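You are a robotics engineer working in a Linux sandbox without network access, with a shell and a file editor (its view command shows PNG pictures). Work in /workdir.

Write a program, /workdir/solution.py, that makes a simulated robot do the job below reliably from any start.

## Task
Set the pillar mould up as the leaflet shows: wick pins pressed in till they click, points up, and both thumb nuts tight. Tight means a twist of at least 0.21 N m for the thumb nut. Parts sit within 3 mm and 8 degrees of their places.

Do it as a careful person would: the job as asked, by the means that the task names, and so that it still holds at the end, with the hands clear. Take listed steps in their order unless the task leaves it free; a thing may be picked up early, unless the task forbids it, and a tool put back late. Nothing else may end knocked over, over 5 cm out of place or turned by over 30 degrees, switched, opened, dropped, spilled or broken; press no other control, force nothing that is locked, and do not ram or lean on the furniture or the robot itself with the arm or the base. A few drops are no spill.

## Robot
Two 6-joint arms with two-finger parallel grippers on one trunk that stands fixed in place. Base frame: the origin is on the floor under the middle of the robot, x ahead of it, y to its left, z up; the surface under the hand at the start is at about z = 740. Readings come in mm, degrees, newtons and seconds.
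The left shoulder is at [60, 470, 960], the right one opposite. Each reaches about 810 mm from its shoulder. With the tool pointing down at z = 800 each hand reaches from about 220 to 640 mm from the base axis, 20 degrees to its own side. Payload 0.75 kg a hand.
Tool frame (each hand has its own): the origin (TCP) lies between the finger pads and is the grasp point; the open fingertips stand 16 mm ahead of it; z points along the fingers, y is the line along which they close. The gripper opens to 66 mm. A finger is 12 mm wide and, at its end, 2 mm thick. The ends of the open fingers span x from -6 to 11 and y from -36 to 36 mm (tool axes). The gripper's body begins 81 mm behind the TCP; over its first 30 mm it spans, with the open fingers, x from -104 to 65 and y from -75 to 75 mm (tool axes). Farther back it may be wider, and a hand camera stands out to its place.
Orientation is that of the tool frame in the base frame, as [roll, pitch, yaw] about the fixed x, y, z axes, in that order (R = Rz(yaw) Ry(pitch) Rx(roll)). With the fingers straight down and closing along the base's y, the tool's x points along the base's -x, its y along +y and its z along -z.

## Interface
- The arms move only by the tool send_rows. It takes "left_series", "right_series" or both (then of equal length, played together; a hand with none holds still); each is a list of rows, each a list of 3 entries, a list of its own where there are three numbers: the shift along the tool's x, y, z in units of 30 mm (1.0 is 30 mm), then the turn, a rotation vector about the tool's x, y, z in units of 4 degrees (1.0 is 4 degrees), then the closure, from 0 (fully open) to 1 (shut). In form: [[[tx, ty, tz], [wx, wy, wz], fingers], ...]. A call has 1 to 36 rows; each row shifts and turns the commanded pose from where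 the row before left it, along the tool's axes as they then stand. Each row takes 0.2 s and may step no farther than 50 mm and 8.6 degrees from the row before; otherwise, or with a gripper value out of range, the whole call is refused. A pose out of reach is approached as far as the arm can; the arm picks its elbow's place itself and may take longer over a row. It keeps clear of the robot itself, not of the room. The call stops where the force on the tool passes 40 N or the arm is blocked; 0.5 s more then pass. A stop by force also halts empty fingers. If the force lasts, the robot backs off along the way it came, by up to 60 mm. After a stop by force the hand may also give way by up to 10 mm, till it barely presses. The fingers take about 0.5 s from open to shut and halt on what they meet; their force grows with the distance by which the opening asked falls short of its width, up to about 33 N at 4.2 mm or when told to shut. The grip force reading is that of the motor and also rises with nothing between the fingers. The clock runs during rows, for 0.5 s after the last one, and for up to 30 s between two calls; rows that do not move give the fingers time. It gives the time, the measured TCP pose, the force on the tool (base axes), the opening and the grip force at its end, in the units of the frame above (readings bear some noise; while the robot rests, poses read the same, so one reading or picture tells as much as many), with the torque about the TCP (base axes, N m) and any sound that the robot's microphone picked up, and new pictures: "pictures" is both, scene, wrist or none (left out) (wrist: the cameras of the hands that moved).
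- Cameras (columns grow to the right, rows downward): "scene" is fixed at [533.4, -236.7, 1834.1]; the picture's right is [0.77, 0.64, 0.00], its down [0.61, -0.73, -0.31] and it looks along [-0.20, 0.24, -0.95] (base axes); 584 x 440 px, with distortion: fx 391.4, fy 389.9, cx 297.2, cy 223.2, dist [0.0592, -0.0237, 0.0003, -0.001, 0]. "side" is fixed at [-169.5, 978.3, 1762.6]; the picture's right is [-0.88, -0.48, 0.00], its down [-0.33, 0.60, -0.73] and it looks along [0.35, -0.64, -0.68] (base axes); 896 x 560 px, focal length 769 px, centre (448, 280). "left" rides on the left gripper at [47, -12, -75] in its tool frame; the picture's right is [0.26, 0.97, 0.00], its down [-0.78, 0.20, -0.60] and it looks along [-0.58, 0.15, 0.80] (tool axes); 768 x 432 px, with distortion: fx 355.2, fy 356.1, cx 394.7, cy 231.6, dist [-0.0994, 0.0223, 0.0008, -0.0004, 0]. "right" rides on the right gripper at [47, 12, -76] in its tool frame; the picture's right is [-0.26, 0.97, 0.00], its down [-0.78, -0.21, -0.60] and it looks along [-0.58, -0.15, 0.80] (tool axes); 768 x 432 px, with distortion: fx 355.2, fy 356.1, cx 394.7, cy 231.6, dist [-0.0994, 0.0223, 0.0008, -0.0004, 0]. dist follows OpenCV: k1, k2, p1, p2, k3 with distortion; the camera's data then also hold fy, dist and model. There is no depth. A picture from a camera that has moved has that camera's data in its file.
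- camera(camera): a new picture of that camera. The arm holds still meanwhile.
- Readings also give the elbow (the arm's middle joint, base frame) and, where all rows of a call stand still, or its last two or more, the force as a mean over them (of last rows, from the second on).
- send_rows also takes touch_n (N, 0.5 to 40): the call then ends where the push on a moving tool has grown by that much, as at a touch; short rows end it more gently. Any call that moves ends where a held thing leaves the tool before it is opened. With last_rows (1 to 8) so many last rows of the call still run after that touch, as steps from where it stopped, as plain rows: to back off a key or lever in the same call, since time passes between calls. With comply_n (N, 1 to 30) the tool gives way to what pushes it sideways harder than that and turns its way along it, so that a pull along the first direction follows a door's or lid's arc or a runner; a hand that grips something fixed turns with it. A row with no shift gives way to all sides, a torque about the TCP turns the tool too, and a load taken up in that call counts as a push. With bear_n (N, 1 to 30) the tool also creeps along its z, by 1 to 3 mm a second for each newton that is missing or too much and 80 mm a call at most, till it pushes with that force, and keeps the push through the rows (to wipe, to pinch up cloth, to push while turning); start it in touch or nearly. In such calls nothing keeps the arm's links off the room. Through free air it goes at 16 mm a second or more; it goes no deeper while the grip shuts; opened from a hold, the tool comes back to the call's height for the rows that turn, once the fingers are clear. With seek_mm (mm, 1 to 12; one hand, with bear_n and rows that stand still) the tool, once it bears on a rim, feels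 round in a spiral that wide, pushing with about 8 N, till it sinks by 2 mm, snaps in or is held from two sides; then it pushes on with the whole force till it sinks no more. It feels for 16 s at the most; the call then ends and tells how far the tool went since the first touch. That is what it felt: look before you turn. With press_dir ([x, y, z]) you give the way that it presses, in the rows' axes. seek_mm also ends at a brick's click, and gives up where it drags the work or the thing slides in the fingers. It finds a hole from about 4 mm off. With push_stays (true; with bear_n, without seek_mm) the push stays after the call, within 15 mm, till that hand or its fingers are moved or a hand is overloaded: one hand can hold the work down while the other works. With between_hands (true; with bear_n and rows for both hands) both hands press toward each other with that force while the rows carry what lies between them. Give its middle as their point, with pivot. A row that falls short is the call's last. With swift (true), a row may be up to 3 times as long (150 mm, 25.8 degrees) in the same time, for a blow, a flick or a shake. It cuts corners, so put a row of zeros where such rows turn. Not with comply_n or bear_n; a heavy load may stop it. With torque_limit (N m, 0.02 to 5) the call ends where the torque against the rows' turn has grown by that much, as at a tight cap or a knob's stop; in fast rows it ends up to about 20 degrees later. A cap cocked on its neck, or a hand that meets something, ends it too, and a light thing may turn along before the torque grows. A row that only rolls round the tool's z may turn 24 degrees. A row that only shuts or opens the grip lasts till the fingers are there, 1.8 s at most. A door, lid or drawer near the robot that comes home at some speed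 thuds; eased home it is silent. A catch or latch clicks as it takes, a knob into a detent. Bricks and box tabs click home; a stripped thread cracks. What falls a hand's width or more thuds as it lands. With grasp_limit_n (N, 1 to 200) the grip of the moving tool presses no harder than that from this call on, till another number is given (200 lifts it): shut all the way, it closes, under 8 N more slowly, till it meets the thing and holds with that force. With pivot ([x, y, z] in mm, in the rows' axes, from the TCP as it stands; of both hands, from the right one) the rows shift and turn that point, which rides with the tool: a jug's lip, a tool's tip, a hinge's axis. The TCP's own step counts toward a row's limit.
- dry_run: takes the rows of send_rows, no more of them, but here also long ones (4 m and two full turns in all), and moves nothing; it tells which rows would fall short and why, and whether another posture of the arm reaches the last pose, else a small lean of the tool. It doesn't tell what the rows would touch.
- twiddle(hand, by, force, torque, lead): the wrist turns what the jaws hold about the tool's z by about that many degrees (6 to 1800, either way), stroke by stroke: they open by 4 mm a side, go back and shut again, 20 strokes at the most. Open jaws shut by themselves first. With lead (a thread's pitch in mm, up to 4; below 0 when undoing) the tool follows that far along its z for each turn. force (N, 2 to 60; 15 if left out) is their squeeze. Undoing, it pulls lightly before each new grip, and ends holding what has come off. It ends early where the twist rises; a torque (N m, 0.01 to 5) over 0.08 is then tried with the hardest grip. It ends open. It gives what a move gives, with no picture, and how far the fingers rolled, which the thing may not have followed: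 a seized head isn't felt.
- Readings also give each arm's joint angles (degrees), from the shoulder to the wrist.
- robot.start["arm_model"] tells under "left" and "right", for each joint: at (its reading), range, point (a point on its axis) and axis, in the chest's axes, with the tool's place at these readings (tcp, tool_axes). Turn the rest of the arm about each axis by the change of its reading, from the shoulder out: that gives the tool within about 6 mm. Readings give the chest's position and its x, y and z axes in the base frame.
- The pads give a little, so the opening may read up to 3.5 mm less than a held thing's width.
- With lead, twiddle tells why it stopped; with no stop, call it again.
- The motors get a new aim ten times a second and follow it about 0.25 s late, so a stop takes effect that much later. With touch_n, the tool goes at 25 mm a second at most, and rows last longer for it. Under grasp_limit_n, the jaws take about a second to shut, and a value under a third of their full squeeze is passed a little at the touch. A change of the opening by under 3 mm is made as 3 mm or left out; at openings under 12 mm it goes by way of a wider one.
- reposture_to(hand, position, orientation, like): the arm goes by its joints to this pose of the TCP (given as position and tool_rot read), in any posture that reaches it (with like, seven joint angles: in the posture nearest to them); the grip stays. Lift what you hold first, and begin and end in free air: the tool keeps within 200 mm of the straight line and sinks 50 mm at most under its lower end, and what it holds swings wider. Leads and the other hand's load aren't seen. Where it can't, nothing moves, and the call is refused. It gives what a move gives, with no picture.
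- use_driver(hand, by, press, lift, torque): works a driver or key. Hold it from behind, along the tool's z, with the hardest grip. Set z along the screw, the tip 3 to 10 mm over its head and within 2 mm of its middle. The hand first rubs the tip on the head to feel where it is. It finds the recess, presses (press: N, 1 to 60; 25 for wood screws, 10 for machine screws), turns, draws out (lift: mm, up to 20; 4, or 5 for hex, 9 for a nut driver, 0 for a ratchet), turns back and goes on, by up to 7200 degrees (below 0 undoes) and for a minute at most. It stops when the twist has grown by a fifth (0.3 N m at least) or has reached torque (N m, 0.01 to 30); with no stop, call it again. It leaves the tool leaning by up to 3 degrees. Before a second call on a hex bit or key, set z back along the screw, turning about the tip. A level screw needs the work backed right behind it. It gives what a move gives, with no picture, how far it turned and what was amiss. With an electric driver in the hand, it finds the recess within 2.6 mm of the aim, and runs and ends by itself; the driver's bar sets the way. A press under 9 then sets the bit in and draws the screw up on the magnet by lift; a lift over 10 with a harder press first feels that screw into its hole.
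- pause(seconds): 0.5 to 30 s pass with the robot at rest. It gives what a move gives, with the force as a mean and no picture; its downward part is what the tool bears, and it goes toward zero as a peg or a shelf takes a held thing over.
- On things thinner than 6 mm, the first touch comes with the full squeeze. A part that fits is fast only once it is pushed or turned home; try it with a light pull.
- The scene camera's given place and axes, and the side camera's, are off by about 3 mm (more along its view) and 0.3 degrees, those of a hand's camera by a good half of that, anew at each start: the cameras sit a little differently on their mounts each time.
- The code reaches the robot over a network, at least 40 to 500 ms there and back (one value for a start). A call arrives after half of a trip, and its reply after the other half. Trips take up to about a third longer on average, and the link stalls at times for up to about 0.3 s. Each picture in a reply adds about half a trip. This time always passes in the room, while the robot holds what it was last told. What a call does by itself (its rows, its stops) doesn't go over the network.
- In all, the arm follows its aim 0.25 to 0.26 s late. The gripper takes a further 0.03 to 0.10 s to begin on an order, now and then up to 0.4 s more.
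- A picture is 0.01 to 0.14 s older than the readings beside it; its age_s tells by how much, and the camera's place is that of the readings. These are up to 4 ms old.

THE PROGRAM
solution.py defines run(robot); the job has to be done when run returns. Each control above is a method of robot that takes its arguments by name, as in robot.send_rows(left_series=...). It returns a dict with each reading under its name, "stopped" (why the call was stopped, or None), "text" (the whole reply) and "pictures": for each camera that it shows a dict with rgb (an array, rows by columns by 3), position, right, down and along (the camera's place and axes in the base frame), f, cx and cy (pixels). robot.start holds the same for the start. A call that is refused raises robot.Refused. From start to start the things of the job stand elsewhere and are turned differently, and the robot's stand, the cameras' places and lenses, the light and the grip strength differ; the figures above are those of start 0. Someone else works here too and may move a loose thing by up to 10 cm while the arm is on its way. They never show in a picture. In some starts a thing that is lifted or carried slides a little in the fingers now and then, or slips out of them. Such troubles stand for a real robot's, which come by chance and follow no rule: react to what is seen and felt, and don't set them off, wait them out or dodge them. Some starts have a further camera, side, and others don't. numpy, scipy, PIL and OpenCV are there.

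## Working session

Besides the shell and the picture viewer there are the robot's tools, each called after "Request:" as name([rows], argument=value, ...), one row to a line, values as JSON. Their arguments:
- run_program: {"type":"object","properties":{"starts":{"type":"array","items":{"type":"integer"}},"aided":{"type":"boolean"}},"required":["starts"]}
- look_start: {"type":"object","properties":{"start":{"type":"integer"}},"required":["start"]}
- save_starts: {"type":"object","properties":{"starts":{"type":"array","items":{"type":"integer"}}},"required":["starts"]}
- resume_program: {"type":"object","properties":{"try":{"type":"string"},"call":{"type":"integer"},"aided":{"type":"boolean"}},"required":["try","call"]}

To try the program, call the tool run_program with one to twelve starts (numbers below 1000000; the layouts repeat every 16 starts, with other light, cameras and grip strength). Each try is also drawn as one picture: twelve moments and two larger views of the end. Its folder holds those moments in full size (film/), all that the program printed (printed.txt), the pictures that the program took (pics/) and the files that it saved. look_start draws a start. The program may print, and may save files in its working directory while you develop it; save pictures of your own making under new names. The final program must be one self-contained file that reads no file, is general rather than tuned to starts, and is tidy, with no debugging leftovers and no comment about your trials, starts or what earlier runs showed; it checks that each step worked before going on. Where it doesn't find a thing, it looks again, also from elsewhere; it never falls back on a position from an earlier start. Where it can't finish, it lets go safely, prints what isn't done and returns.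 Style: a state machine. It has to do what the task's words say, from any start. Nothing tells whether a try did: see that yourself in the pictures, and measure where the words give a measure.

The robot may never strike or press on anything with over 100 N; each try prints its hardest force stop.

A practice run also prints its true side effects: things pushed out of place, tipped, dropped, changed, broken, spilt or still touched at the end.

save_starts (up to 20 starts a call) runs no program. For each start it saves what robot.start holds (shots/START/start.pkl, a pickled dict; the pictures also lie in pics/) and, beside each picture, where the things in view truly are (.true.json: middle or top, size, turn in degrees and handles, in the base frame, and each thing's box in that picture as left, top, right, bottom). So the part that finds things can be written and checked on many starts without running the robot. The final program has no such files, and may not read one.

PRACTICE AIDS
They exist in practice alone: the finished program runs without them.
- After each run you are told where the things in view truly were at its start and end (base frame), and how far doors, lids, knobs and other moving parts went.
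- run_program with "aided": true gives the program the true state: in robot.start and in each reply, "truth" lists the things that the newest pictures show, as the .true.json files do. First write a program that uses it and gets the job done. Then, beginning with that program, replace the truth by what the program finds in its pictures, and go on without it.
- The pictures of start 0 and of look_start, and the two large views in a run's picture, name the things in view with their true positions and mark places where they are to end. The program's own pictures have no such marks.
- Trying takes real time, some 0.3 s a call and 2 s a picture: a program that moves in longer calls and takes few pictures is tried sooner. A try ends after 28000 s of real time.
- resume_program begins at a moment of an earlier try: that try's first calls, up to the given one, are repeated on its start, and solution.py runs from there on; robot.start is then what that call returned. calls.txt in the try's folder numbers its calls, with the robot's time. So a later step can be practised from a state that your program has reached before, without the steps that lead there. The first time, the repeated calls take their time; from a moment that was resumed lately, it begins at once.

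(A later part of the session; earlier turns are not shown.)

```bash
cd /workdir && cat src/60_skills.py
```

```text
# ---------------------------------------------------------------- picking, placing, pulling and tightening

TILTS = range(0, 60, 5)
LOOK_HEIGHT, NEAREST, FARTHEST, TOPPLED = 45.0, 200.0, 850.0, 35.0
TIGHT, TIGHT_ENOUGH = 0.40, 0.29
POST_HANDLES = [(78, 17.8), (129, 8)]


def rest_pose(arm, swing=0.0):
    return pose(arm.shoulder + 175 * heading(swing * arm.mirror) + (0, 0, 100), pointing(swing * arm.mirror))


def pinch(height, yaw, tilt):
    """The tool's pose when the middle of its pads is at this height on the z axis."""
    axes = pointing(yaw, tilt)
    return pose(np.array([0, 0, height]) - axes @ PADS, axes)


def lies_low(part, place):
    """Whether the fingertips have to go down to what a part rests on."""
    return part.grip < 20 or part is PIN and lean_of(place) > TOPPLED


def next_aim(middle, misses, leeway):
    """Where best to try for an opening that should be near middle, after misses at these places."""
    def catch(points):
        return 0.95 / (1 + (np.linalg.norm((points[:, None] - aims)[..., :2], axis=2) / leeway) ** 6)

    line = np.linspace(-3, 3, 25) * leeway
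    aims = box(line, line, [0]) + middle
    odds = np.exp(-((aims - middle) ** 2).sum(1) / leeway ** 2) * (1 - catch(np.reshape(misses, (-1, 3)))).prod(0)
    return aims[(catch(aims) @ odds).argmax()]


class Move:
    """How an arm takes a thing: the tool's pose in the thing's frame after the grip, and its pose and opening before it."""

    def __init__(self, arm, thing, held, take=None, opening=None):
        self.arm, self.thing, self.held, self.take, self.opening = arm, thing, held, take, opening


class Hands:
    """What the two arms can do with the things in the room."""

    def __init__(self, robot):
        self.robot, self.room, self.views = robot, Room(), []
        self.arms = self.left, self.right = Arm(robot, "left"), Arm(robot, "right")

    def park(self, arm, swing=0.0):
        if norm(arm.tool[:3, 3] - rest_pose(arm, swing)[:3, 3]) > 60:
            self.room.travel(arm, rest_pose(arm, swing))

    def travel(self, arm, goal):
        self.park(self.left if arm is self.right else self.right)
        self.room.travel(arm, goal)

    def nearest_arms(self, point):
        return sorted(self.arms, key=lambda arm: norm(point[:2] - arm.shoulder[:2]))

    def best_spin(self, arm, thing, place, grasp, opening, lift, margin=2.0):
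        """The best turn of a grasp round the thing at place that keeps the tool clear and in reach up to lift, or None."""
        options, jaws, part = [], fingers(opening), thing.model
        for yaw in np.arange(0, 360, part.period):
            tool = place @ pose(rotation=rot_z(yaw)) @ grasp
            if abs(tool[2, 1]) < 0.14 and arm.reaches(tool, margin) and arm.reaches(raised(tool, lift), 0.75 * margin):
                space = min(self.room.clearance(arm, raised(tool, up), jaws, [thing]) for up in (11 * lies_low(part, place), lift / 2, lift))
                if space > margin - 1:
                    options.append((60 / np.clip(space, 1, 20) + (arm.solve(tool)[5] / 70) ** 2, yaw))
        return pose(rotation=rot_z(min(options)[1])) if options else None

    def takes(self, arm, thing, tilts, place=None):
        """Ways to take a thing from a place, the most upright first.

        A far tube with flat sides may be taken short of its axis, and askew, so that it turns as the jaws shut.
        A thing that has strayed among others may be taken with the jaws less wide, and a bar off its middle.
        """
        part, place, strayed = thing.model, thing.resting if place is None else place, thing.last_seen is not None
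        yaw, shorts, skews = {90: (0, (0, 11), (0, 10, -10, 20, -20)), 60: (30, (0, 6), (0, 8, -8))}.get(part.period, (0, [0], [0]))
        heights, openings = [part.grip - 8], [min(part.width + 22, FULL_OPENING)] + [part.width + 11] * strayed
        if lean_of(place) > TOPPLED:
            yaw, shorts, skews, middle = 0, [0], [0], part.centre[2]
            heights = (32, 44, 60, 80, 20, 96) if part is PIN else [height for height in heights if height > middle] + [middle]
        for tilt in tilts:
            variants = ((0, 25, -25, 50, -50), [0]) if part is BAR and strayed else (shorts, skews) if tilt > 40 else ([0], [0])
            for height, short, skew, opening in itertools.product(heights, *variants, openings):
                take, held = (pose(-short * heading(yaw + extra)) @ pinch(height, yaw + extra, tilt) for extra in (skew, 0))
                spin = self.best_spin(arm, thing, place, take, opening, LOOK_HEIGHT)
                if spin is not None:
                    yield Move(arm, thing, spin @ held, spin @ take, opening)
                    break

    def can_land(self, move, goal, lift):
        return self.best_spin(move.arm, move.thing, goal, move.held, move.thing.model.width + 10, lift) is not None

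    def landing(self, arm, goal, lift):
        """How to turn the load, as it now sits between the fingers, to bring it down to goal from lift above it."""
        return self.best_spin(arm, arm.load, goal, inv(arm.hold), arm.load.model.width + 8, lift, 0.2)

    def sight(self, arm, thing, view=None, **how):
        if not self.room.sight(view or arm.look(), arm, thing, **how):
            raise Trouble("the %s is not where it was" % thing.model.name)

    def viewpoints(self, arm, target):
        """Poses of the tool from which its camera looks at a point, each from another side."""
        for swing, tilts in ((0, (15, 30, 45)), (-40, (-10, 5, 20, 35)), (-85, (15, 0, 30)), (40, (20, 5, 35)), (85, (-10, 5, 20))):
            for share, tilt, distance in itertools.product((1, 0.8, 0.6, 0.4, 0.2), tilts, (300, 360, 430)):
                axes = pointing(bearing(target - arm.shoulder) + swing * share, tilt)
                goal = pose(target - axes @ (unit((-0.4, -0.11 * arm.mirror, 0.9)) * distance + arm.mount[:3, 3]), axes)
                if (goal[2, 3] > TABLE + 125 and arm.reaches(goal, 3)
                        and self.room.clearance(arm, goal, fingers(FULL_OPENING), [arm.load], arm.cargo) > 45):
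                    yield goal
                    break

    def inspect(self, thing, arm, **how):
        """Goes to see a thing whole, from elsewhere if need be. Tells whether it was found."""
        for goal in itertools.islice(self.viewpoints(arm, thing.position + (0, 0, 30)), 2):
            self.travel(arm, goal)
            self.views.append(arm.look())
            if self.room.sight(self.views[-1], arm, thing, share=thing.model.plainness, **how):
                return True
        return False

    def overview(self, swing=0.0):
        """A picture of the fixed camera, with the arms out of its way."""
        for arm in self.arms:
            self.park(arm, swing)
        self.views.append(View(self.robot.camera(camera="scene")["pictures"]["scene"], self.left.bulk() + self.right.bulk()))
        return self.views[-1]

    def search(self, thing):
        """Goes to the places where the recent views show something like the thing, till it is found."""
        alike = [other for other in self.room.inventory if PATCHES.get(other.model) == PATCHES.get(thing.model) and not other.carrier]
        tried = []
        while not thing.known:
            places = [place for place in Chart(self.views, self.room.things).candidates(thing.model, 0.2)
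                      if place[0, 3] > NEAREST and all(norm(place[:2, 3] - spot) > 25 for spot in tried)
                      and any(norm((place[:3, 3] - arm.shoulder)[:2]) < FARTHEST for arm in self.arms)]
            if not places or len(tried) > 6:
                thing.fallen = isinstance(thing.model, Part) and thing.last_seen is not None
                raise Trouble("the %s was not found" % thing.model.name)
            tried.append(places[0][:2, 3])
            arm = self.nearest_arms(tried[-1])[0]
            for goal in itertools.islice(self.viewpoints(arm, apply(places[0], (0, 0, 40))), 1):
                self.travel(arm, goal)
                self.views.append(arm.look())
                self.room.identify(self.views[-1], arm, alike, places[0])

    def hunt(self, thing):
        """Looks for a part from all sides: where it was last seen, and then round about."""
        for shift in [np.zeros(3), *ring(180, 0, 5)]:
            target = np.r_[np.clip((thing.last_seen + shift)[:2], self.room.bounds[0] + 60, self.room.bounds[1] - 60), TABLE + 25]
            arm, views = self.nearest_arms(target)[0], []
            arm.grip(FULL_OPENING)
            for goal in self.viewpoints(arm, target):
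                self.travel(arm, goal)
                views.append(arm.look())
            place = Hunt(self.room, arm, views, thing).find(target)
            if place is None:
                continue
            thing.lay(place)
            if thing.model is PIN and norm(thing.middle - apply(self.room.block.place @ thing.home, PIN.centre)) < 17:
                thing.put(thing.home, self.room.block)
            return
        raise Lost("the %s was not found" % thing.model.name)

    def back_off(self, arm):
        """Lifts a hand clear of the work. It keeps hold of its load, and lets go of anything else."""
        if arm.tool[2, 3] < TABLE + 230:
            arm.press(arm.tool, 0)
            if not arm.load:
                arm.grip(max(arm.opening + 12 * (arm.closure == 1), 20))
            rises = [rise for rise in range(10, 130 if arm.load else 70, 10) if arm.reaches(raised(arm.tool, rise), 1)]
            arm.glide(raised(arm.tool, max(rises, default=0)), 6)

    def check_hold(self, arm, view, backdrop=True):
        """Finds how the load sits between the fingers. A pin's swing shows only against a plain backdrop."""
        prior, pads = inv(arm.mount) @ arm.hold, inv(arm.hold) @ pose((2, 0, 10), rot((90, 0, 0)))
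        if arm.load.model is PIN and arm.load.fallen:
            fit = fit_between_pads(view, prior, pads, PIN.marks, self.room.covers(view, arm, arm.load), 0.5, (0,))
        elif arm.load.model is PIN:
            blots = [(self.room.base.place, seat) for seat in SEATS.values()] + [(self.room.block.place, hole) for hole in HOLES]
            fit = fit_held_pin(view, prior, pads, pin_end(view, prior, blots) if backdrop else None)
        else:
            for turns in (range(-12, 13, 3), range(-60, 61, 4)):
                fit = fit_between_pads(view, prior, pads, arm.load.model.marks, self.room.covers(view, arm, arm.load), 2, turns)
                if fit.good(0.7, 15):
                    break
        if fit.good(0.5, 15):
            arm.hold = arm.mount @ fit.pose
        return fit

    def pick(self, move):
        """Takes a thing up, unless it turns out to lie the other way round. Tells whether it did."""
        arm, thing, part = move.arm, move.thing, move.thing.model
        arm.grip(FULL_OPENING)
        self.travel(arm, raised(thing.resting @ move.take, LOOK_HEIGHT))
        view = arm.look()
        if thing.carrier is self.room.block:
            self.sight(arm, thing.carrier, view)
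        self.sight(arm, thing, view)
        if part is PIN and thing.fallen and not self.room.check_point(view, thing):
            return False
        arm.closure = 1 - move.opening / FULL_OPENING
        above = raised(thing.resting @ move.take, 28)
        arm.glide(above, 8)
        arm.settle(above, across=1.5, along=3)
        self.sight(arm, thing)
        goal, low = (thing.resting if thing.fallen else thing.place) @ move.take, not thing.carrier and lies_low(part, thing.place)
        if low:
            arm.touch_down(goal, 15)
        if not low or arm.tool[2, 3] < goal[2, 3] - 6:
            arm.glide(raised(goal, 3), 6)
            arm.settle(goal, across=0.8, along=1.0)
        elif part in (BAR, NUT):
            arm.glide(raised(arm.tool, 1.5), learn=False)
        elif part is PIN and abs(lean_of(thing.place) - 90) < 6:
            goal = raised(goal, apply(arm.tool, fingers(0)[0].corners)[:, 2].min() + PIN.width / 2 - apply(goal, PADS)[2])
        arm.grip(0)
        if not arm.holds(part.width):
            raise Trouble("the fingers missed the %s" % part.name)
        arm.load, arm.hold = thing, from_twist(twist_of(inv(arm.tool) @ goal) * (1, 0, 1, 0, 1, 0)) @ inv(move.held)
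        arm.glide(pose((Z_AXIS if thing.fallen else thing.place[:3, 2]) * part.lift) @ arm.tool, 5)
        return True

    def let_go(self, arm, rise):
        arm.press(arm.tool, 0)
        arm.grip(arm.opening + 10.5)
        arm.glide(raised(arm.tool, rise), 8)

    def set_down(self, arm, spot):
        """Sets the load down on a spot, which may be the one on its holder. An upright pin goes into its hole."""
        thing = arm.load
        if thing.model is PIN and lean_of(spot) < TOPPLED:
            if not self.fit(arm, self.room.block, raised(thing.home, PIN_DROP)):
                raise Trouble("the wick pin did not go back into the block")
            return thing.put(thing.home, self.room.block)
        spin, on_holder = self.landing(arm, spot, 35), thing.carrier and np.allclose(spot, thing.place)
        if spin is None:
            raise Trouble("the %s cannot be set down there" % thing.model.name)
        self.travel(arm, raised(spot @ spin, 35) @ inv(arm.hold))
        self.check_hold(arm, arm.look())
        if not arm.touch_down(spot @ spin @ inv(arm.hold), 33 if on_holder else 15):
            raise Trouble("something is in the way of the %s" % thing.model.name)
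        if not on_holder:
            thing.lay(pose((arm.tool @ arm.hold - spot)[:3, 3] * (1, 1, 0)) @ spot)
        self.let_go(arm, 35)
        self.sight(arm, thing)

    def hover(self, arm, holder, seat):
        """Holds the load over its seat, or beside it where the seat would not show, and finds both.

        Gives the seat, turned to suit the arm, or None if no turn does.
        """
        part, spin, goal = arm.load.model, None, None
        asides = [(26, 0, -34)] if holder.model is BLOCK else [(0, aside * arm.mirror, 0) for aside in (36, -36) if part is BAR]
        for _ in range(5):
            lift, last = part.hover(-np.degrees(np.arcsin(arm.hold[0, 2]))), goal
            if spin is None or not arm.reaches(raised(holder.place @ seat @ spin, lift) @ inv(arm.hold)):
                spin = self.landing(arm, holder.place @ seat, lift)
            if spin is None:
                return None
            goal = raised(holder.place @ seat @ spin, lift) @ inv(arm.hold)
            goal = next(filter(arm.reaches, (goal @ pose(aside) for aside in asides)), goal)
            if last is not None and norm(((goal - arm.tool) @ arm.hold)[:3, 3] * (1, 1, 0.5)) < (3 if part is PIN else 6):
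                break
            self.travel(arm, goal)
            arm.settle(goal, arm.hold[:3, 3], 2, 3)
            view = arm.look()
            if not self.room.sight(view, arm, holder) and part not in TUBES.values():
                raise Trouble("the %s is not where it was" % holder.model.name)
            if part in (WASHER, NUT):
                self.room.refine(view, arm, holder, [STUDS[int(seat[0, 3] > 0)]], (0.7, 0.7, 0.2, 0.02, 0.02, 0.1))
            self.check_hold(arm, view)
        return seat @ spin

    def draw_near(self, arm, base, seat):
        """Lowers the load from a high hover, and looks again. Tells whether it has kept its place between the fingers."""
        hold = arm.hold
        arm.glide(raised(base.place @ seat, arm.load.model.entry + 16) @ inv(hold), 6)
        view = arm.look()
        self.check_hold(arm, view, backdrop=False)
        self.room.refine(view, arm, base, BASE.marks, (0.7, 0.7, 0.3, 0.05, 0.05, 0.2))
        ray = unit(apply(hold, 2 * arm.load.model.centre) - arm.mount[:3, 3])
        if norm(np.cross((arm.hold - hold)[:3, 3], ray)) < 1.2:
            arm.hold = hold
        return arm.hold is hold

    def probe(self, arm, door):
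        """Lowers the load's foot gently through door. Tells how far it got below it."""
        part, foot, goal, level = arm.load.model, arm.hold[:3, 3], door @ inv(arm.hold), door[2, 3]
        arm.clicked = False
        arm.glide(arm.swung(goal, foot, level + 9), 3)
        for floor, across, heights in ((6, part.leeway / 3, [4.5]), (3, part.leeway / 2, [0.5, -3])):
            arm.line_up(goal, foot, level + floor, across, across / 2 if part is BAR else 0.8)
            depth = level - arm.swing(foot, *(level + height for height in heights))
        if depth < 4.5:
            depth = level - arm.swing(foot, level - 5.5, level - 7.5)
        return level - arm.swing(foot, level - 10.5) if 2.2 < depth < 4.5 and part is not PIN else depth

    def sink(self, arm, door):
        """Lowers the load from door to its seat, and looks whether it is there."""
        part = arm.load.model
        home = at_height(arm.tool, (door @ inv(arm.hold))[2, 3] - part.entry)
        arm.glide(raised(home, 2 if part is WASHER else 0), 3, False)
        self.check_hold(arm, arm.look())
        miss = inv(door) @ arm.tool @ arm.hold
        height = miss[2, 3] + part.entry + (part is BAR) * SEAT_X["hexagonal"] * abs(miss[2, 0])
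        return norm(miss[:2, 3]) < 6 and height < (13 if part in (WASHER, BAR) else 6.5)

    def click(self, arm, door):
        """Presses a pin home. It is pressed hard only once it is in its bore, where it cannot swing away."""
        goal = door @ inv(arm.hold)
        for force, depth in ((1, 0.8), (2, 2), (3, 2.8), (4, 3.5), (6, 3.5), (8, 3.5), (10, 3.5), (12, 3.5)):
            if not arm.clicked and depth < goal[2, 3] - arm.tool[2, 3] < 21:
                arm.press(goal, force)
        return arm.clicked

    def fit(self, arm, holder, site):
        """Sets the load on its site on the base or the block, and tells whether it went on.

        The camera judges distance worst, so the height at which a miss comes to rest corrects the aim along its ray.
        """
        part, misses, on_base = arm.load.model, [], holder.model is BASE
        for _ in range(9):
            seat = self.hover(arm, holder, site)
            if seat is None:
                return False
            above, ray = arm.tool, (arm.tool @ arm.mount - raised(holder.place @ seat, part.entry))[:3, 3]
            if on_base and part.hover(0) > 100 and not self.draw_near(arm, holder, seat) and part is PIN:
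                continue
            seen = raised(holder.place @ seat, part.entry)
            rise = np.clip(0.7 * max((miss[2] for miss in misses[-3:]), default=0), -1.5, 1.5) * (part is not BAR)
            door = pose(next_aim(ray / ray[2] * rise, misses, part.leeway)) @ seen
            entered = self.probe(arm, door) > (0.5 if part.leeway > 2 else 4)
            misses.append((arm.tool @ arm.hold - seen)[:3, 3])
            if self.click(arm, door) if part is PIN and on_base else entered and self.sink(arm, door):
                arm.load.put(seat, holder)
                self.let_go(arm, max(TABLE + POST_TOP + 25 - arm.tool[2, 3], 30))
                return True
            arm.glide(at_height(arm.tool, above[2, 3]), 6)
        return False

    def pull(self, base, post, direction, length):
        """Slides the base by one of its posts, with a pad behind the post where that can be done.

        That end is eased up off the table, as the base would else tip over its long edge.
        """
        def path(height, yaw, tilt):
            return [stand_pose(pulled(stand_of(base), post, direction, part)[0]) @ pose((post, 0, 0)) @ pinch(height, yaw, tilt)
                    for part in np.linspace(0, length + 3, int(length / 7) + 2)]

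        nuts = [nut for nut in self.room.of(NUT) if nut.carrier is base and abs(nut.seat[0, 3] - post) < 10]
        handles = [(nuts[0].seat[2, 3] + 9, NUT.width)] if nuts else POST_HANDLES
        options, force = [], unit(heading(direction) * (1, 0.4, 0))
        for arm, (height, width), tilt, yaw in itertools.product(self.arms, handles, (0, 15, 30, 45), range(0, 360, 15)):
            tools, rise = path(height, yaw, tilt), POST_TOP + 25 - height
            checks = [raised(tools[0], rise), raised(tools[-1], rise), tools[0], tools[len(tools) // 2], tools[-1]]
            if all(arm.reaches(tool, 2) for tool in checks) and np.ptp([arm.solve(tool)[5] for tool in checks]) < 150:
                jaws, riders = fingers(width + 18), [thing for thing in self.room.things if base in (thing, thing.carrier)]
                space = min(self.room.clearance(arm, tools[0], jaws, [base] + nuts),
                            *(self.room.clearance(arm, tool, jaws, riders) - 10 for tool in checks))
                if space > 2:
                    cost = tilt / 20 + height / 50 + (arm.solve(checks[3])[5] / 110) ** 2 + 10 / min(space, 10)
                    options.append((cost + 5 * (force @ heading(yaw)) ** 2, arm, width, rise, (height, yaw, tilt)))
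        if not options:
            return False
        _, arm, width, rise, grasp = min(options, key=lambda option: option[0])
        arm.grip(FULL_OPENING)
        self.travel(arm, raised(path(*grasp)[0], rise))
        self.sight(arm, base)
        tools, tool_base = path(*grasp), inv(path(*grasp)[0]) @ base.place
        arm.grip(width + 18)
        arm.settle(raised(tools[0], rise), across=2.5, along=5)
        arm.glide(raised(tools[0], 2), 8)
        arm.settle(tools[0], across=1.2, along=2)
        arm.grip(0)
        lag = lead = np.zeros(6)
        tools = [at_height(tool, arm.tool[2, 3] + 2.5) for tool in tools]
        for leg in [tools[:1]] * 2 + [tools[first:first + 5] for first in range(1, len(tools), 5)] + [[raised(tools[-1], -2.5)] * 2]:
            if not arm.holds(width) or norm(arm.jacobian(arm.joints)[:3] @ lag) > 50:
                break
            arm.follow(np.linspace(lead, lag, len(leg) + 1)[1:] + [arm.solve(tool) for tool in leg], False)
            lead, lag = lag, lag + 0.8 * (arm.solve(leg[-1]) - arm.joints)
            base.place = at_height(levelled(arm.tool @ tool_base), TABLE)
        arm.press(arm.tool, 0)
        arm.grip(width + 18)
        arm.glide(raised(arm.tool, rise), 8)
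        arm.grip(FULL_OPENING)
        if not self.inspect(base, arm, radius=16, turns=range(-24, 25, 2), pivot=pose((post, 0, 0))):
            raise Trouble("the base is not where it was pulled to")
        return True

    def free_roll(self, arm, nut):
        """The longest run of tool poses round a nut that is in reach and clear, in the clockwise order."""
        tools = [levelled(nut.place) @ pose((0, 0, NUT.height), pointing(yaw)) for yaw in range(0, 360, 10)]
        tools.sort(key=lambda tool: arm.mirror * arm.solve(tool)[5])
        riders = [thing for thing in self.room.things if nut.carrier in (thing, thing.carrier)]
        runs = itertools.groupby(tools, lambda tool: arm.reaches(raised(tool, 30), 1.5) and abs(arm.solve(tool)[5]) < 158
                                 and self.room.clearance(arm, tool, [], riders) > 20)
        return max([list(run) for clear, run in runs if clear], key=len, default=[])

    def wring(self, arm, room):
        """Turns on in small steps, by room at most, till the twist is ample or the pads slip. Tells the greatest twist."""
        twists, most = [0, 0], 0
        for _ in range(int(min(room, 50) / 1.5)):
            arm.roll(1.5, 1)
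            twists.append(arm.twist)
            most = max(most, np.mean(twists[-3:]))
            if most >= TIGHT or most >= max(TIGHT_ENOUGH, np.mean(twists[-3:]) + 0.05) or not arm.holds(NUT.width):
                break
        return most

    def tighten(self, arm, nut):
        """Screws a nut down, stroke by stroke, till it bears the wanted twist in two different grips.

        The fingers do not follow it all the way down, as they would then meet the bar.
        """
        tools = self.free_roll(arm, nut)
        stroke, axes = 10.0 * (len(tools) - 1), tools[0][:3, :3]
        arm.grip(FULL_OPENING)
        self.travel(arm, raised(tools[0], 30))
        view = arm.look()
        self.sight(arm, nut.carrier, view, radius=14, turns=range(-6, 7, 2), pivot=pose((-nut.seat[0, 3], 0, 0)))
        self.sight(arm, nut, view)
        goal = pose(nut.position + (0, 0, NUT.height + 1), axes)
        arm.settle(raised(goal, 28), across=2.5, along=4)
        arm.grip(NUT.width + 14)
        arm.glide(raised(goal, 3), 6)
        arm.settle(goal)
        first, firm_grips = arm.joints[5], 0
        for _ in range(int(3600 / stroke) + 3):
            arm.grip(0)
            if not arm.holds(NUT.width):
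                raise Trouble("the fingers missed the thumb nut")
            arm.press(arm.tool, 1)
            free = not firm_grips and arm.roll(stroke - 20, 10, torque_limit=0.15) and arm.twist < 0.15
            twist = 0 if free else self.wring(arm, stroke - arm.mirror * (arm.joints[5] - first))
            if free:
                arm.press(arm.tool, 0)
            arm.grip(NUT.width + 14)
            firm_grips = (firm_grips + 1) * (twist >= TIGHT_ENOUGH)
            if firm_grips == 2:
                arm.glide(raised(arm.tool, 35), 8)
                nut.put(at_height(nut.seat, NUT_HOME), nut.carrier)
                return
            turned = arm.mirror * (arm.joints[5] - first)
            arm.roll(60 * (firm_grips and turned < 30) - turned, 23)
            if abs(arm.tool[2, 3] - goal[2, 3] + 2) > 3:
                arm.settle(at_height(arm.tool, goal[2, 3] - 2.5), across=1.2)
        raise Trouble("the thumb nut did not get tight")

    def calibrate(self, arm, base):
        """Looks at the base from several sides, to learn how far the arm's readings are off."""
        mounts, sightings, rough = [], [], base.place
        for goal in list(self.viewpoints(arm, base.position + (0, 0, 30))):
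            self.travel(arm, goal)
            view = arm.look()
            mounts += [fit.pose for fit in [fit_mount(view, arm.mount)] if fit.good()]
            if mounts:
                arm.mount = inv(pose(np.median(mounts, axis=0)[:3, 3], mounts[0][:3, :3]))
            covers, prior, fits = self.room.covers(view, arm, base), inv(arm.tool @ arm.mount) @ base.place, []
            for turn in (0,) if sightings else (0, 180):
                start = sweep(view, prior, BASE.marks[:3], covers, *((15, (0,)) if sightings else (60, turn + np.arange(-8, 9, 4))))
                fits.append(fit_outline(view, start, BASE.marks, covers, start, (30, 30, 10, 3, 3, 5), (20, 12, 7, 4, 2.5)))
            fit = max(fits, key=lambda fit: fit.only((0, 2)).share)
            if fit.good(0.75, 100) and fit.only((0, 2)).good(0.7):
                sightings.append((arm.joints, fit))
                self.views += [view] * (len(sightings) > 2)
                if abs(wrap(yaw_of(view.place @ fit.pose) - yaw_of(rough))) > 90:
                    rough = rough @ pose(rotation=rot_z(180))
                arm.offsets, base.place = solve_offsets(arm, sightings, rough)
        return len(sightings) >= 3
```

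```bash
cd /workdir && cat src/80_job.py
```

```text
# ---------------------------------------------------------------- the job

MOST_TROUBLES, CROWDED = 10, 100.0


class State(enum.Enum):
    SURVEY, CALIBRATE, SEARCH, CHOOSE, PULL, PICK, FIT, SET_DOWN, TIGHTEN, RECOVER, GIVE_UP, FINISH, DONE = range(13)


class Job:
    """The state machine. Each state is a method of the same name that returns the next state."""

    def __init__(self, robot):
        self.robot, self.hands, self.steps = robot, Hands(robot), leaflet_steps()
        self.room, self.base = self.hands.room, self.hands.room.base
        self.site = self.move = self.spot = self.next_pull = None
        self.choices_left, self.troubles, self.dead_ends, self.calibrated = 60, 0, 0, False

    def run(self):
        state = State.SURVEY
        while state is not State.DONE:
            try:
                state = getattr(self, state.name.lower())()
            except (Trouble, self.robot.Refused) as trouble:
                print("%s: %s" % (state.name.lower(), trouble))
                self.troubles += 4 if isinstance(trouble, Lost) else 1
                after = {State.GIVE_UP: State.FINISH, State.FINISH: State.DONE}
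                state = after.get(state, State.RECOVER if self.troubles < MOST_TROUBLES else State.GIVE_UP)

    def overview(self):
        """The arms stand elsewhere after each trouble, so that they do not hide a thing twice."""
        return self.hands.overview((0, 40, 80)[self.troubles % 3])

    def survey(self):
        view, large = self.overview(), (self.room.leaflet, self.base, self.room.board, self.room.block)
        for thing in large:
            thing.put(None)
        for thing in large:
            places = leaflet_candidates(view) if thing.model is LEAFLET else Chart([view], self.room.things).candidates(thing.model, 0.45)
            if not places:
                raise Trouble("the %s was not found" % thing.model.name)
            thing.put(places[0])
        return State.CALIBRATE

    def calibrate(self):
        for arm in self.hands.arms:
            if not self.hands.calibrate(arm, self.base):
                raise Trouble("the %s camera did not find the base" % arm.side)
        self.calibrated = True
        for holder in (self.room.board, self.room.block):
            self.look_again(holder)
        return State.SEARCH

    def look_again(self, thing):
        if not self.hands.inspect(thing, self.hands.nearest_arms(thing.position)[0], radius=28, turns=range(-15, 16, 3)):
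            thing.lose(thing.middle, thing.fallen or thing.model not in PATCHES)

    def search(self):
        if not all(thing.known for thing in self.room.inventory):
            view = self.overview()
            for thing in self.room.inventory:
                if not thing.known:
                    (self.hands.hunt if thing.fallen else self.hands.search)(thing)
            if self.room.bounds is None:
                self.room.bounds = table_bounds(view, self.room.things)
        self.hands.views.clear()
        return State.CHOOSE

    def open_steps(self):
        """The open sites of the steps that are done at one stand of the base."""
        steps = [[site for site in step if not site.done] for step in self.steps]
        return list(filter(None, steps[:2])) or list(filter(None, steps[2:]))

    def choose(self):
        steps = self.open_steps()
        self.choices_left -= 1
        if not steps or self.choices_left < 0:
            return State.GIVE_UP if steps else State.FINISH
        if self.move and self.move.arm.load:
            return State.FIT if self.site else self.put_aside()
        self.move, planner = None, StandPlanner(self.room, self.hands.arms, steps, self.dead_ends)
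        pulls, in_the_way = planner.search()
        track = planner.track(pulls)
        astray = [thing for thing in self.room.things if thing.fallen
                  and (lean_of(thing.place) > TOPPLED or beside_base(track[:1], thing.middle)[0] < 10)]
        crowd = [thing for thing in planner.loose if not thing.fallen and any(norm(thing.middle - other.middle) < CROWDED for other in astray)]
        if self.plan_relay(astray + crowd, track):
            return State.PICK
        if in_the_way:
            return self.relay(in_the_way, track)
        if pulls:
            self.next_pull = pulls[0]
            return State.PULL
        sites = [site for site in steps[0] if planner.ease(track, site)[0]] or steps[0]
        if not sites[0].part:
            self.site = sites[0]
            return State.TIGHTEN
        for tilt, self.site in itertools.product(TILTS, sites):
            part, goal = self.site.part, self.base.place @ self.site.seat
            for thing, arm in itertools.product(self.room.spare(part), self.hands.arms):
                for self.move in self.hands.takes(arm, thing, [tilt] * (tilt <= part.tilt + 15)):
                    if self.hands.can_land(self.move, goal, part.hover(tilt)):
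                        return State.PICK
        return self.relay([thing for site in sites for thing in self.room.spare(site.part) if thing.model is not PIN], track)

    def find_spot(self, thing, moves, track, lean=0):
        """Chooses a move and a spot for setting the thing down with some lean.

        The spot is off the base's track, and handy for the arm that is to fit the thing. A pin stands only in its hole.
        """
        part = thing.model
        if part is PIN and not lean:
            choices, tilts = [self.room.block.place @ raised(thing.home, PIN_DROP)], TILTS
            moves = [move for move in moves if move.held[2, 3] < 55 and move.held[2, 2] < -0.4 or move.held[2, 2] < -0.8]
            fitter = self.hands.nearest_arms(self.room.block.position)[0]
        else:
            site = next(site for step in self.steps for site in step if site.part is part and not site.done)
            goal = thing.middle if lean or thing.fallen else spots(track[-1:], [site.seat[:2, 3]])[0, 0]
            fitter = self.hands.nearest_arms(self.room.block.position if part is PIN else goal)[0]
            choices, tilts = self.free_spots(thing, fitter, track, lean), (45, 50, 55) if lean else (0,)
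        for spot, move in itertools.product(choices, moves):
            if self.hands.can_land(move, spot, 35) and any(self.hands.takes(fitter, thing, tilts, spot)):
                self.site, self.move, self.spot = None, move, spot
                return True
        return False

    def free_spots(self, thing, arm, track, lean):
        """Poses on the table that are in an arm's reach, the roomiest and nearest first."""
        part, rest = thing.model, thing.model.rest(lean)
        floor = FloorMap(self.room, [other for other in self.room.things if not other.carrier and other is not thing])
        yaws = np.arange(0, 360, 30) if lean else np.arange(0, part.period, 30 if part is BAR else 15)
        stands = box(np.arange(200, 700, 40 if lean else 20), np.arange(-600, 601, 40 if lean else 20), yaws)
        outline = spots(stands, apply(rest, part.cloud)[::len(part.cloud) // 24, :2])
        space = np.min([floor(outline).min(1)] + [beside_base(stand[None], outline).min(1) for stand in track], axis=0)
        score = np.minimum(space, 60) - np.linalg.norm(stands[:, :2] - thing.middle[:2], axis=1) / 15
        score += np.minimum(np.linalg.norm(stands[:, :2] - arm.shoulder[:2], axis=1), 340) / 3
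        usable = (space > 18) & within_reach(arm, stands[:, :2], TABLE + 130, spare=15)
        for other in self.room.things:
            if other.fallen and not thing.fallen:
                usable &= np.linalg.norm(stands[:, :2] - other.middle[:2], axis=1) > CROWDED + 20
        return [stand_pose(stand) @ rest for stand in stands[usable][np.argsort(-score[usable])][:300]]

    def plan_relay(self, things, track):
        """Plans to set one of the things down elsewhere: upright if that can be done, or else on its side."""
        for thing in things:
            toppled = lean_of(thing.place) > TOPPLED
            tilts = range(0, 150, 5) if toppled else (0, 10, 20, 30, 40, 50, 60, 65, 70)
            moves = [move for arm in self.hands.nearest_arms(thing.middle) for move in itertools.islice(self.hands.takes(arm, thing, tilts), 4)]
            if self.find_spot(thing, moves, track) or toppled and 90 in thing.model.leans and self.find_spot(thing, moves, track, 90):
                return True
        return False

    def relay(self, things, track):
        if not self.plan_relay(things, track):
            self.dead_ends += 1
            raise Trouble("no way to go on was found")
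        return State.PICK

    def put_aside(self):
        """Plans to set the load down, so that it can be taken afresh."""
        arm, thing = self.move.arm, self.move.thing
        if not any(self.find_spot(thing, [Move(arm, thing, inv(arm.hold))], stand_of(self.base), lean)
                   for lean in (0, 90) if lean in thing.model.leans):
            raise Trouble("there is no room for the %s" % thing.model.name)
        return State.SET_DOWN

    def pull(self):
        post, direction, length = self.next_pull
        if not any(self.hands.pull(self.base, post, direction, length * share) for share in (1, 0.7, 0.4)):
            raise Trouble("the base's post is out of reach")
        return State.CHOOSE

    def pick(self):
        if not self.hands.pick(self.move):
            return State.CHOOSE
        return State.FIT if self.site else State.SET_DOWN

    def fit(self):
        if not self.hands.fit(self.move.arm, self.base, self.site.seat):
            return self.put_aside()
        self.site.done, self.dead_ends, self.troubles = True, 0, 0
        return State.CHOOSE

    def set_down(self):
        self.hands.set_down(self.move.arm, self.spot)
        return State.CHOOSE

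    def tighten(self):
        nut = min((nut for nut in self.room.of(NUT) if nut.carrier is self.base), key=lambda nut: norm(nut.seat[:3, 3] - self.site.seat[:3, 3]))
        arms = [arm for arm in self.hands.nearest_arms(nut.position) if len(self.hands.free_roll(arm, nut)) > 8]
        if not arms:
            self.dead_ends += 1
            raise Trouble("no hand can turn the thumb nut")
        self.hands.tighten(arms[0], nut)
        self.site.done = True
        return State.CHOOSE

    def recover(self):
        """Lifts the hands clear, and looks again for the things that the step was about."""
        self.hands.views.clear()
        if not self.calibrated:
            return State.SURVEY
        for arm in self.hands.arms:
            self.hands.back_off(arm)
        thing = self.move and self.move.thing
        sought = [self.base] if not thing else [self.base, thing.carrier] if self.move.arm.load else [thing.carrier, thing]
        for thing in filter(None, sought):
            if thing.known:
                self.look_again(thing)
        return State.SEARCH

    def give_up(self):
        """Puts a part that is still in a hand back where it was taken from."""
        for arm in self.hands.arms:
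            self.hands.back_off(arm)
            if arm.load:
                self.hands.set_down(arm, arm.load.place)
        return State.FINISH

    def finish(self):
        left = [site.part.name if site.part else "tightening" for step in self.steps for site in step if not site.done]
        print("Not done: " + ", ".join(left) if left else "The mould is set up.")
        for arm in self.hands.arms:
            self.hands.park(arm)
        return State.DONE


def run(robot):
    Job(robot).run()
```

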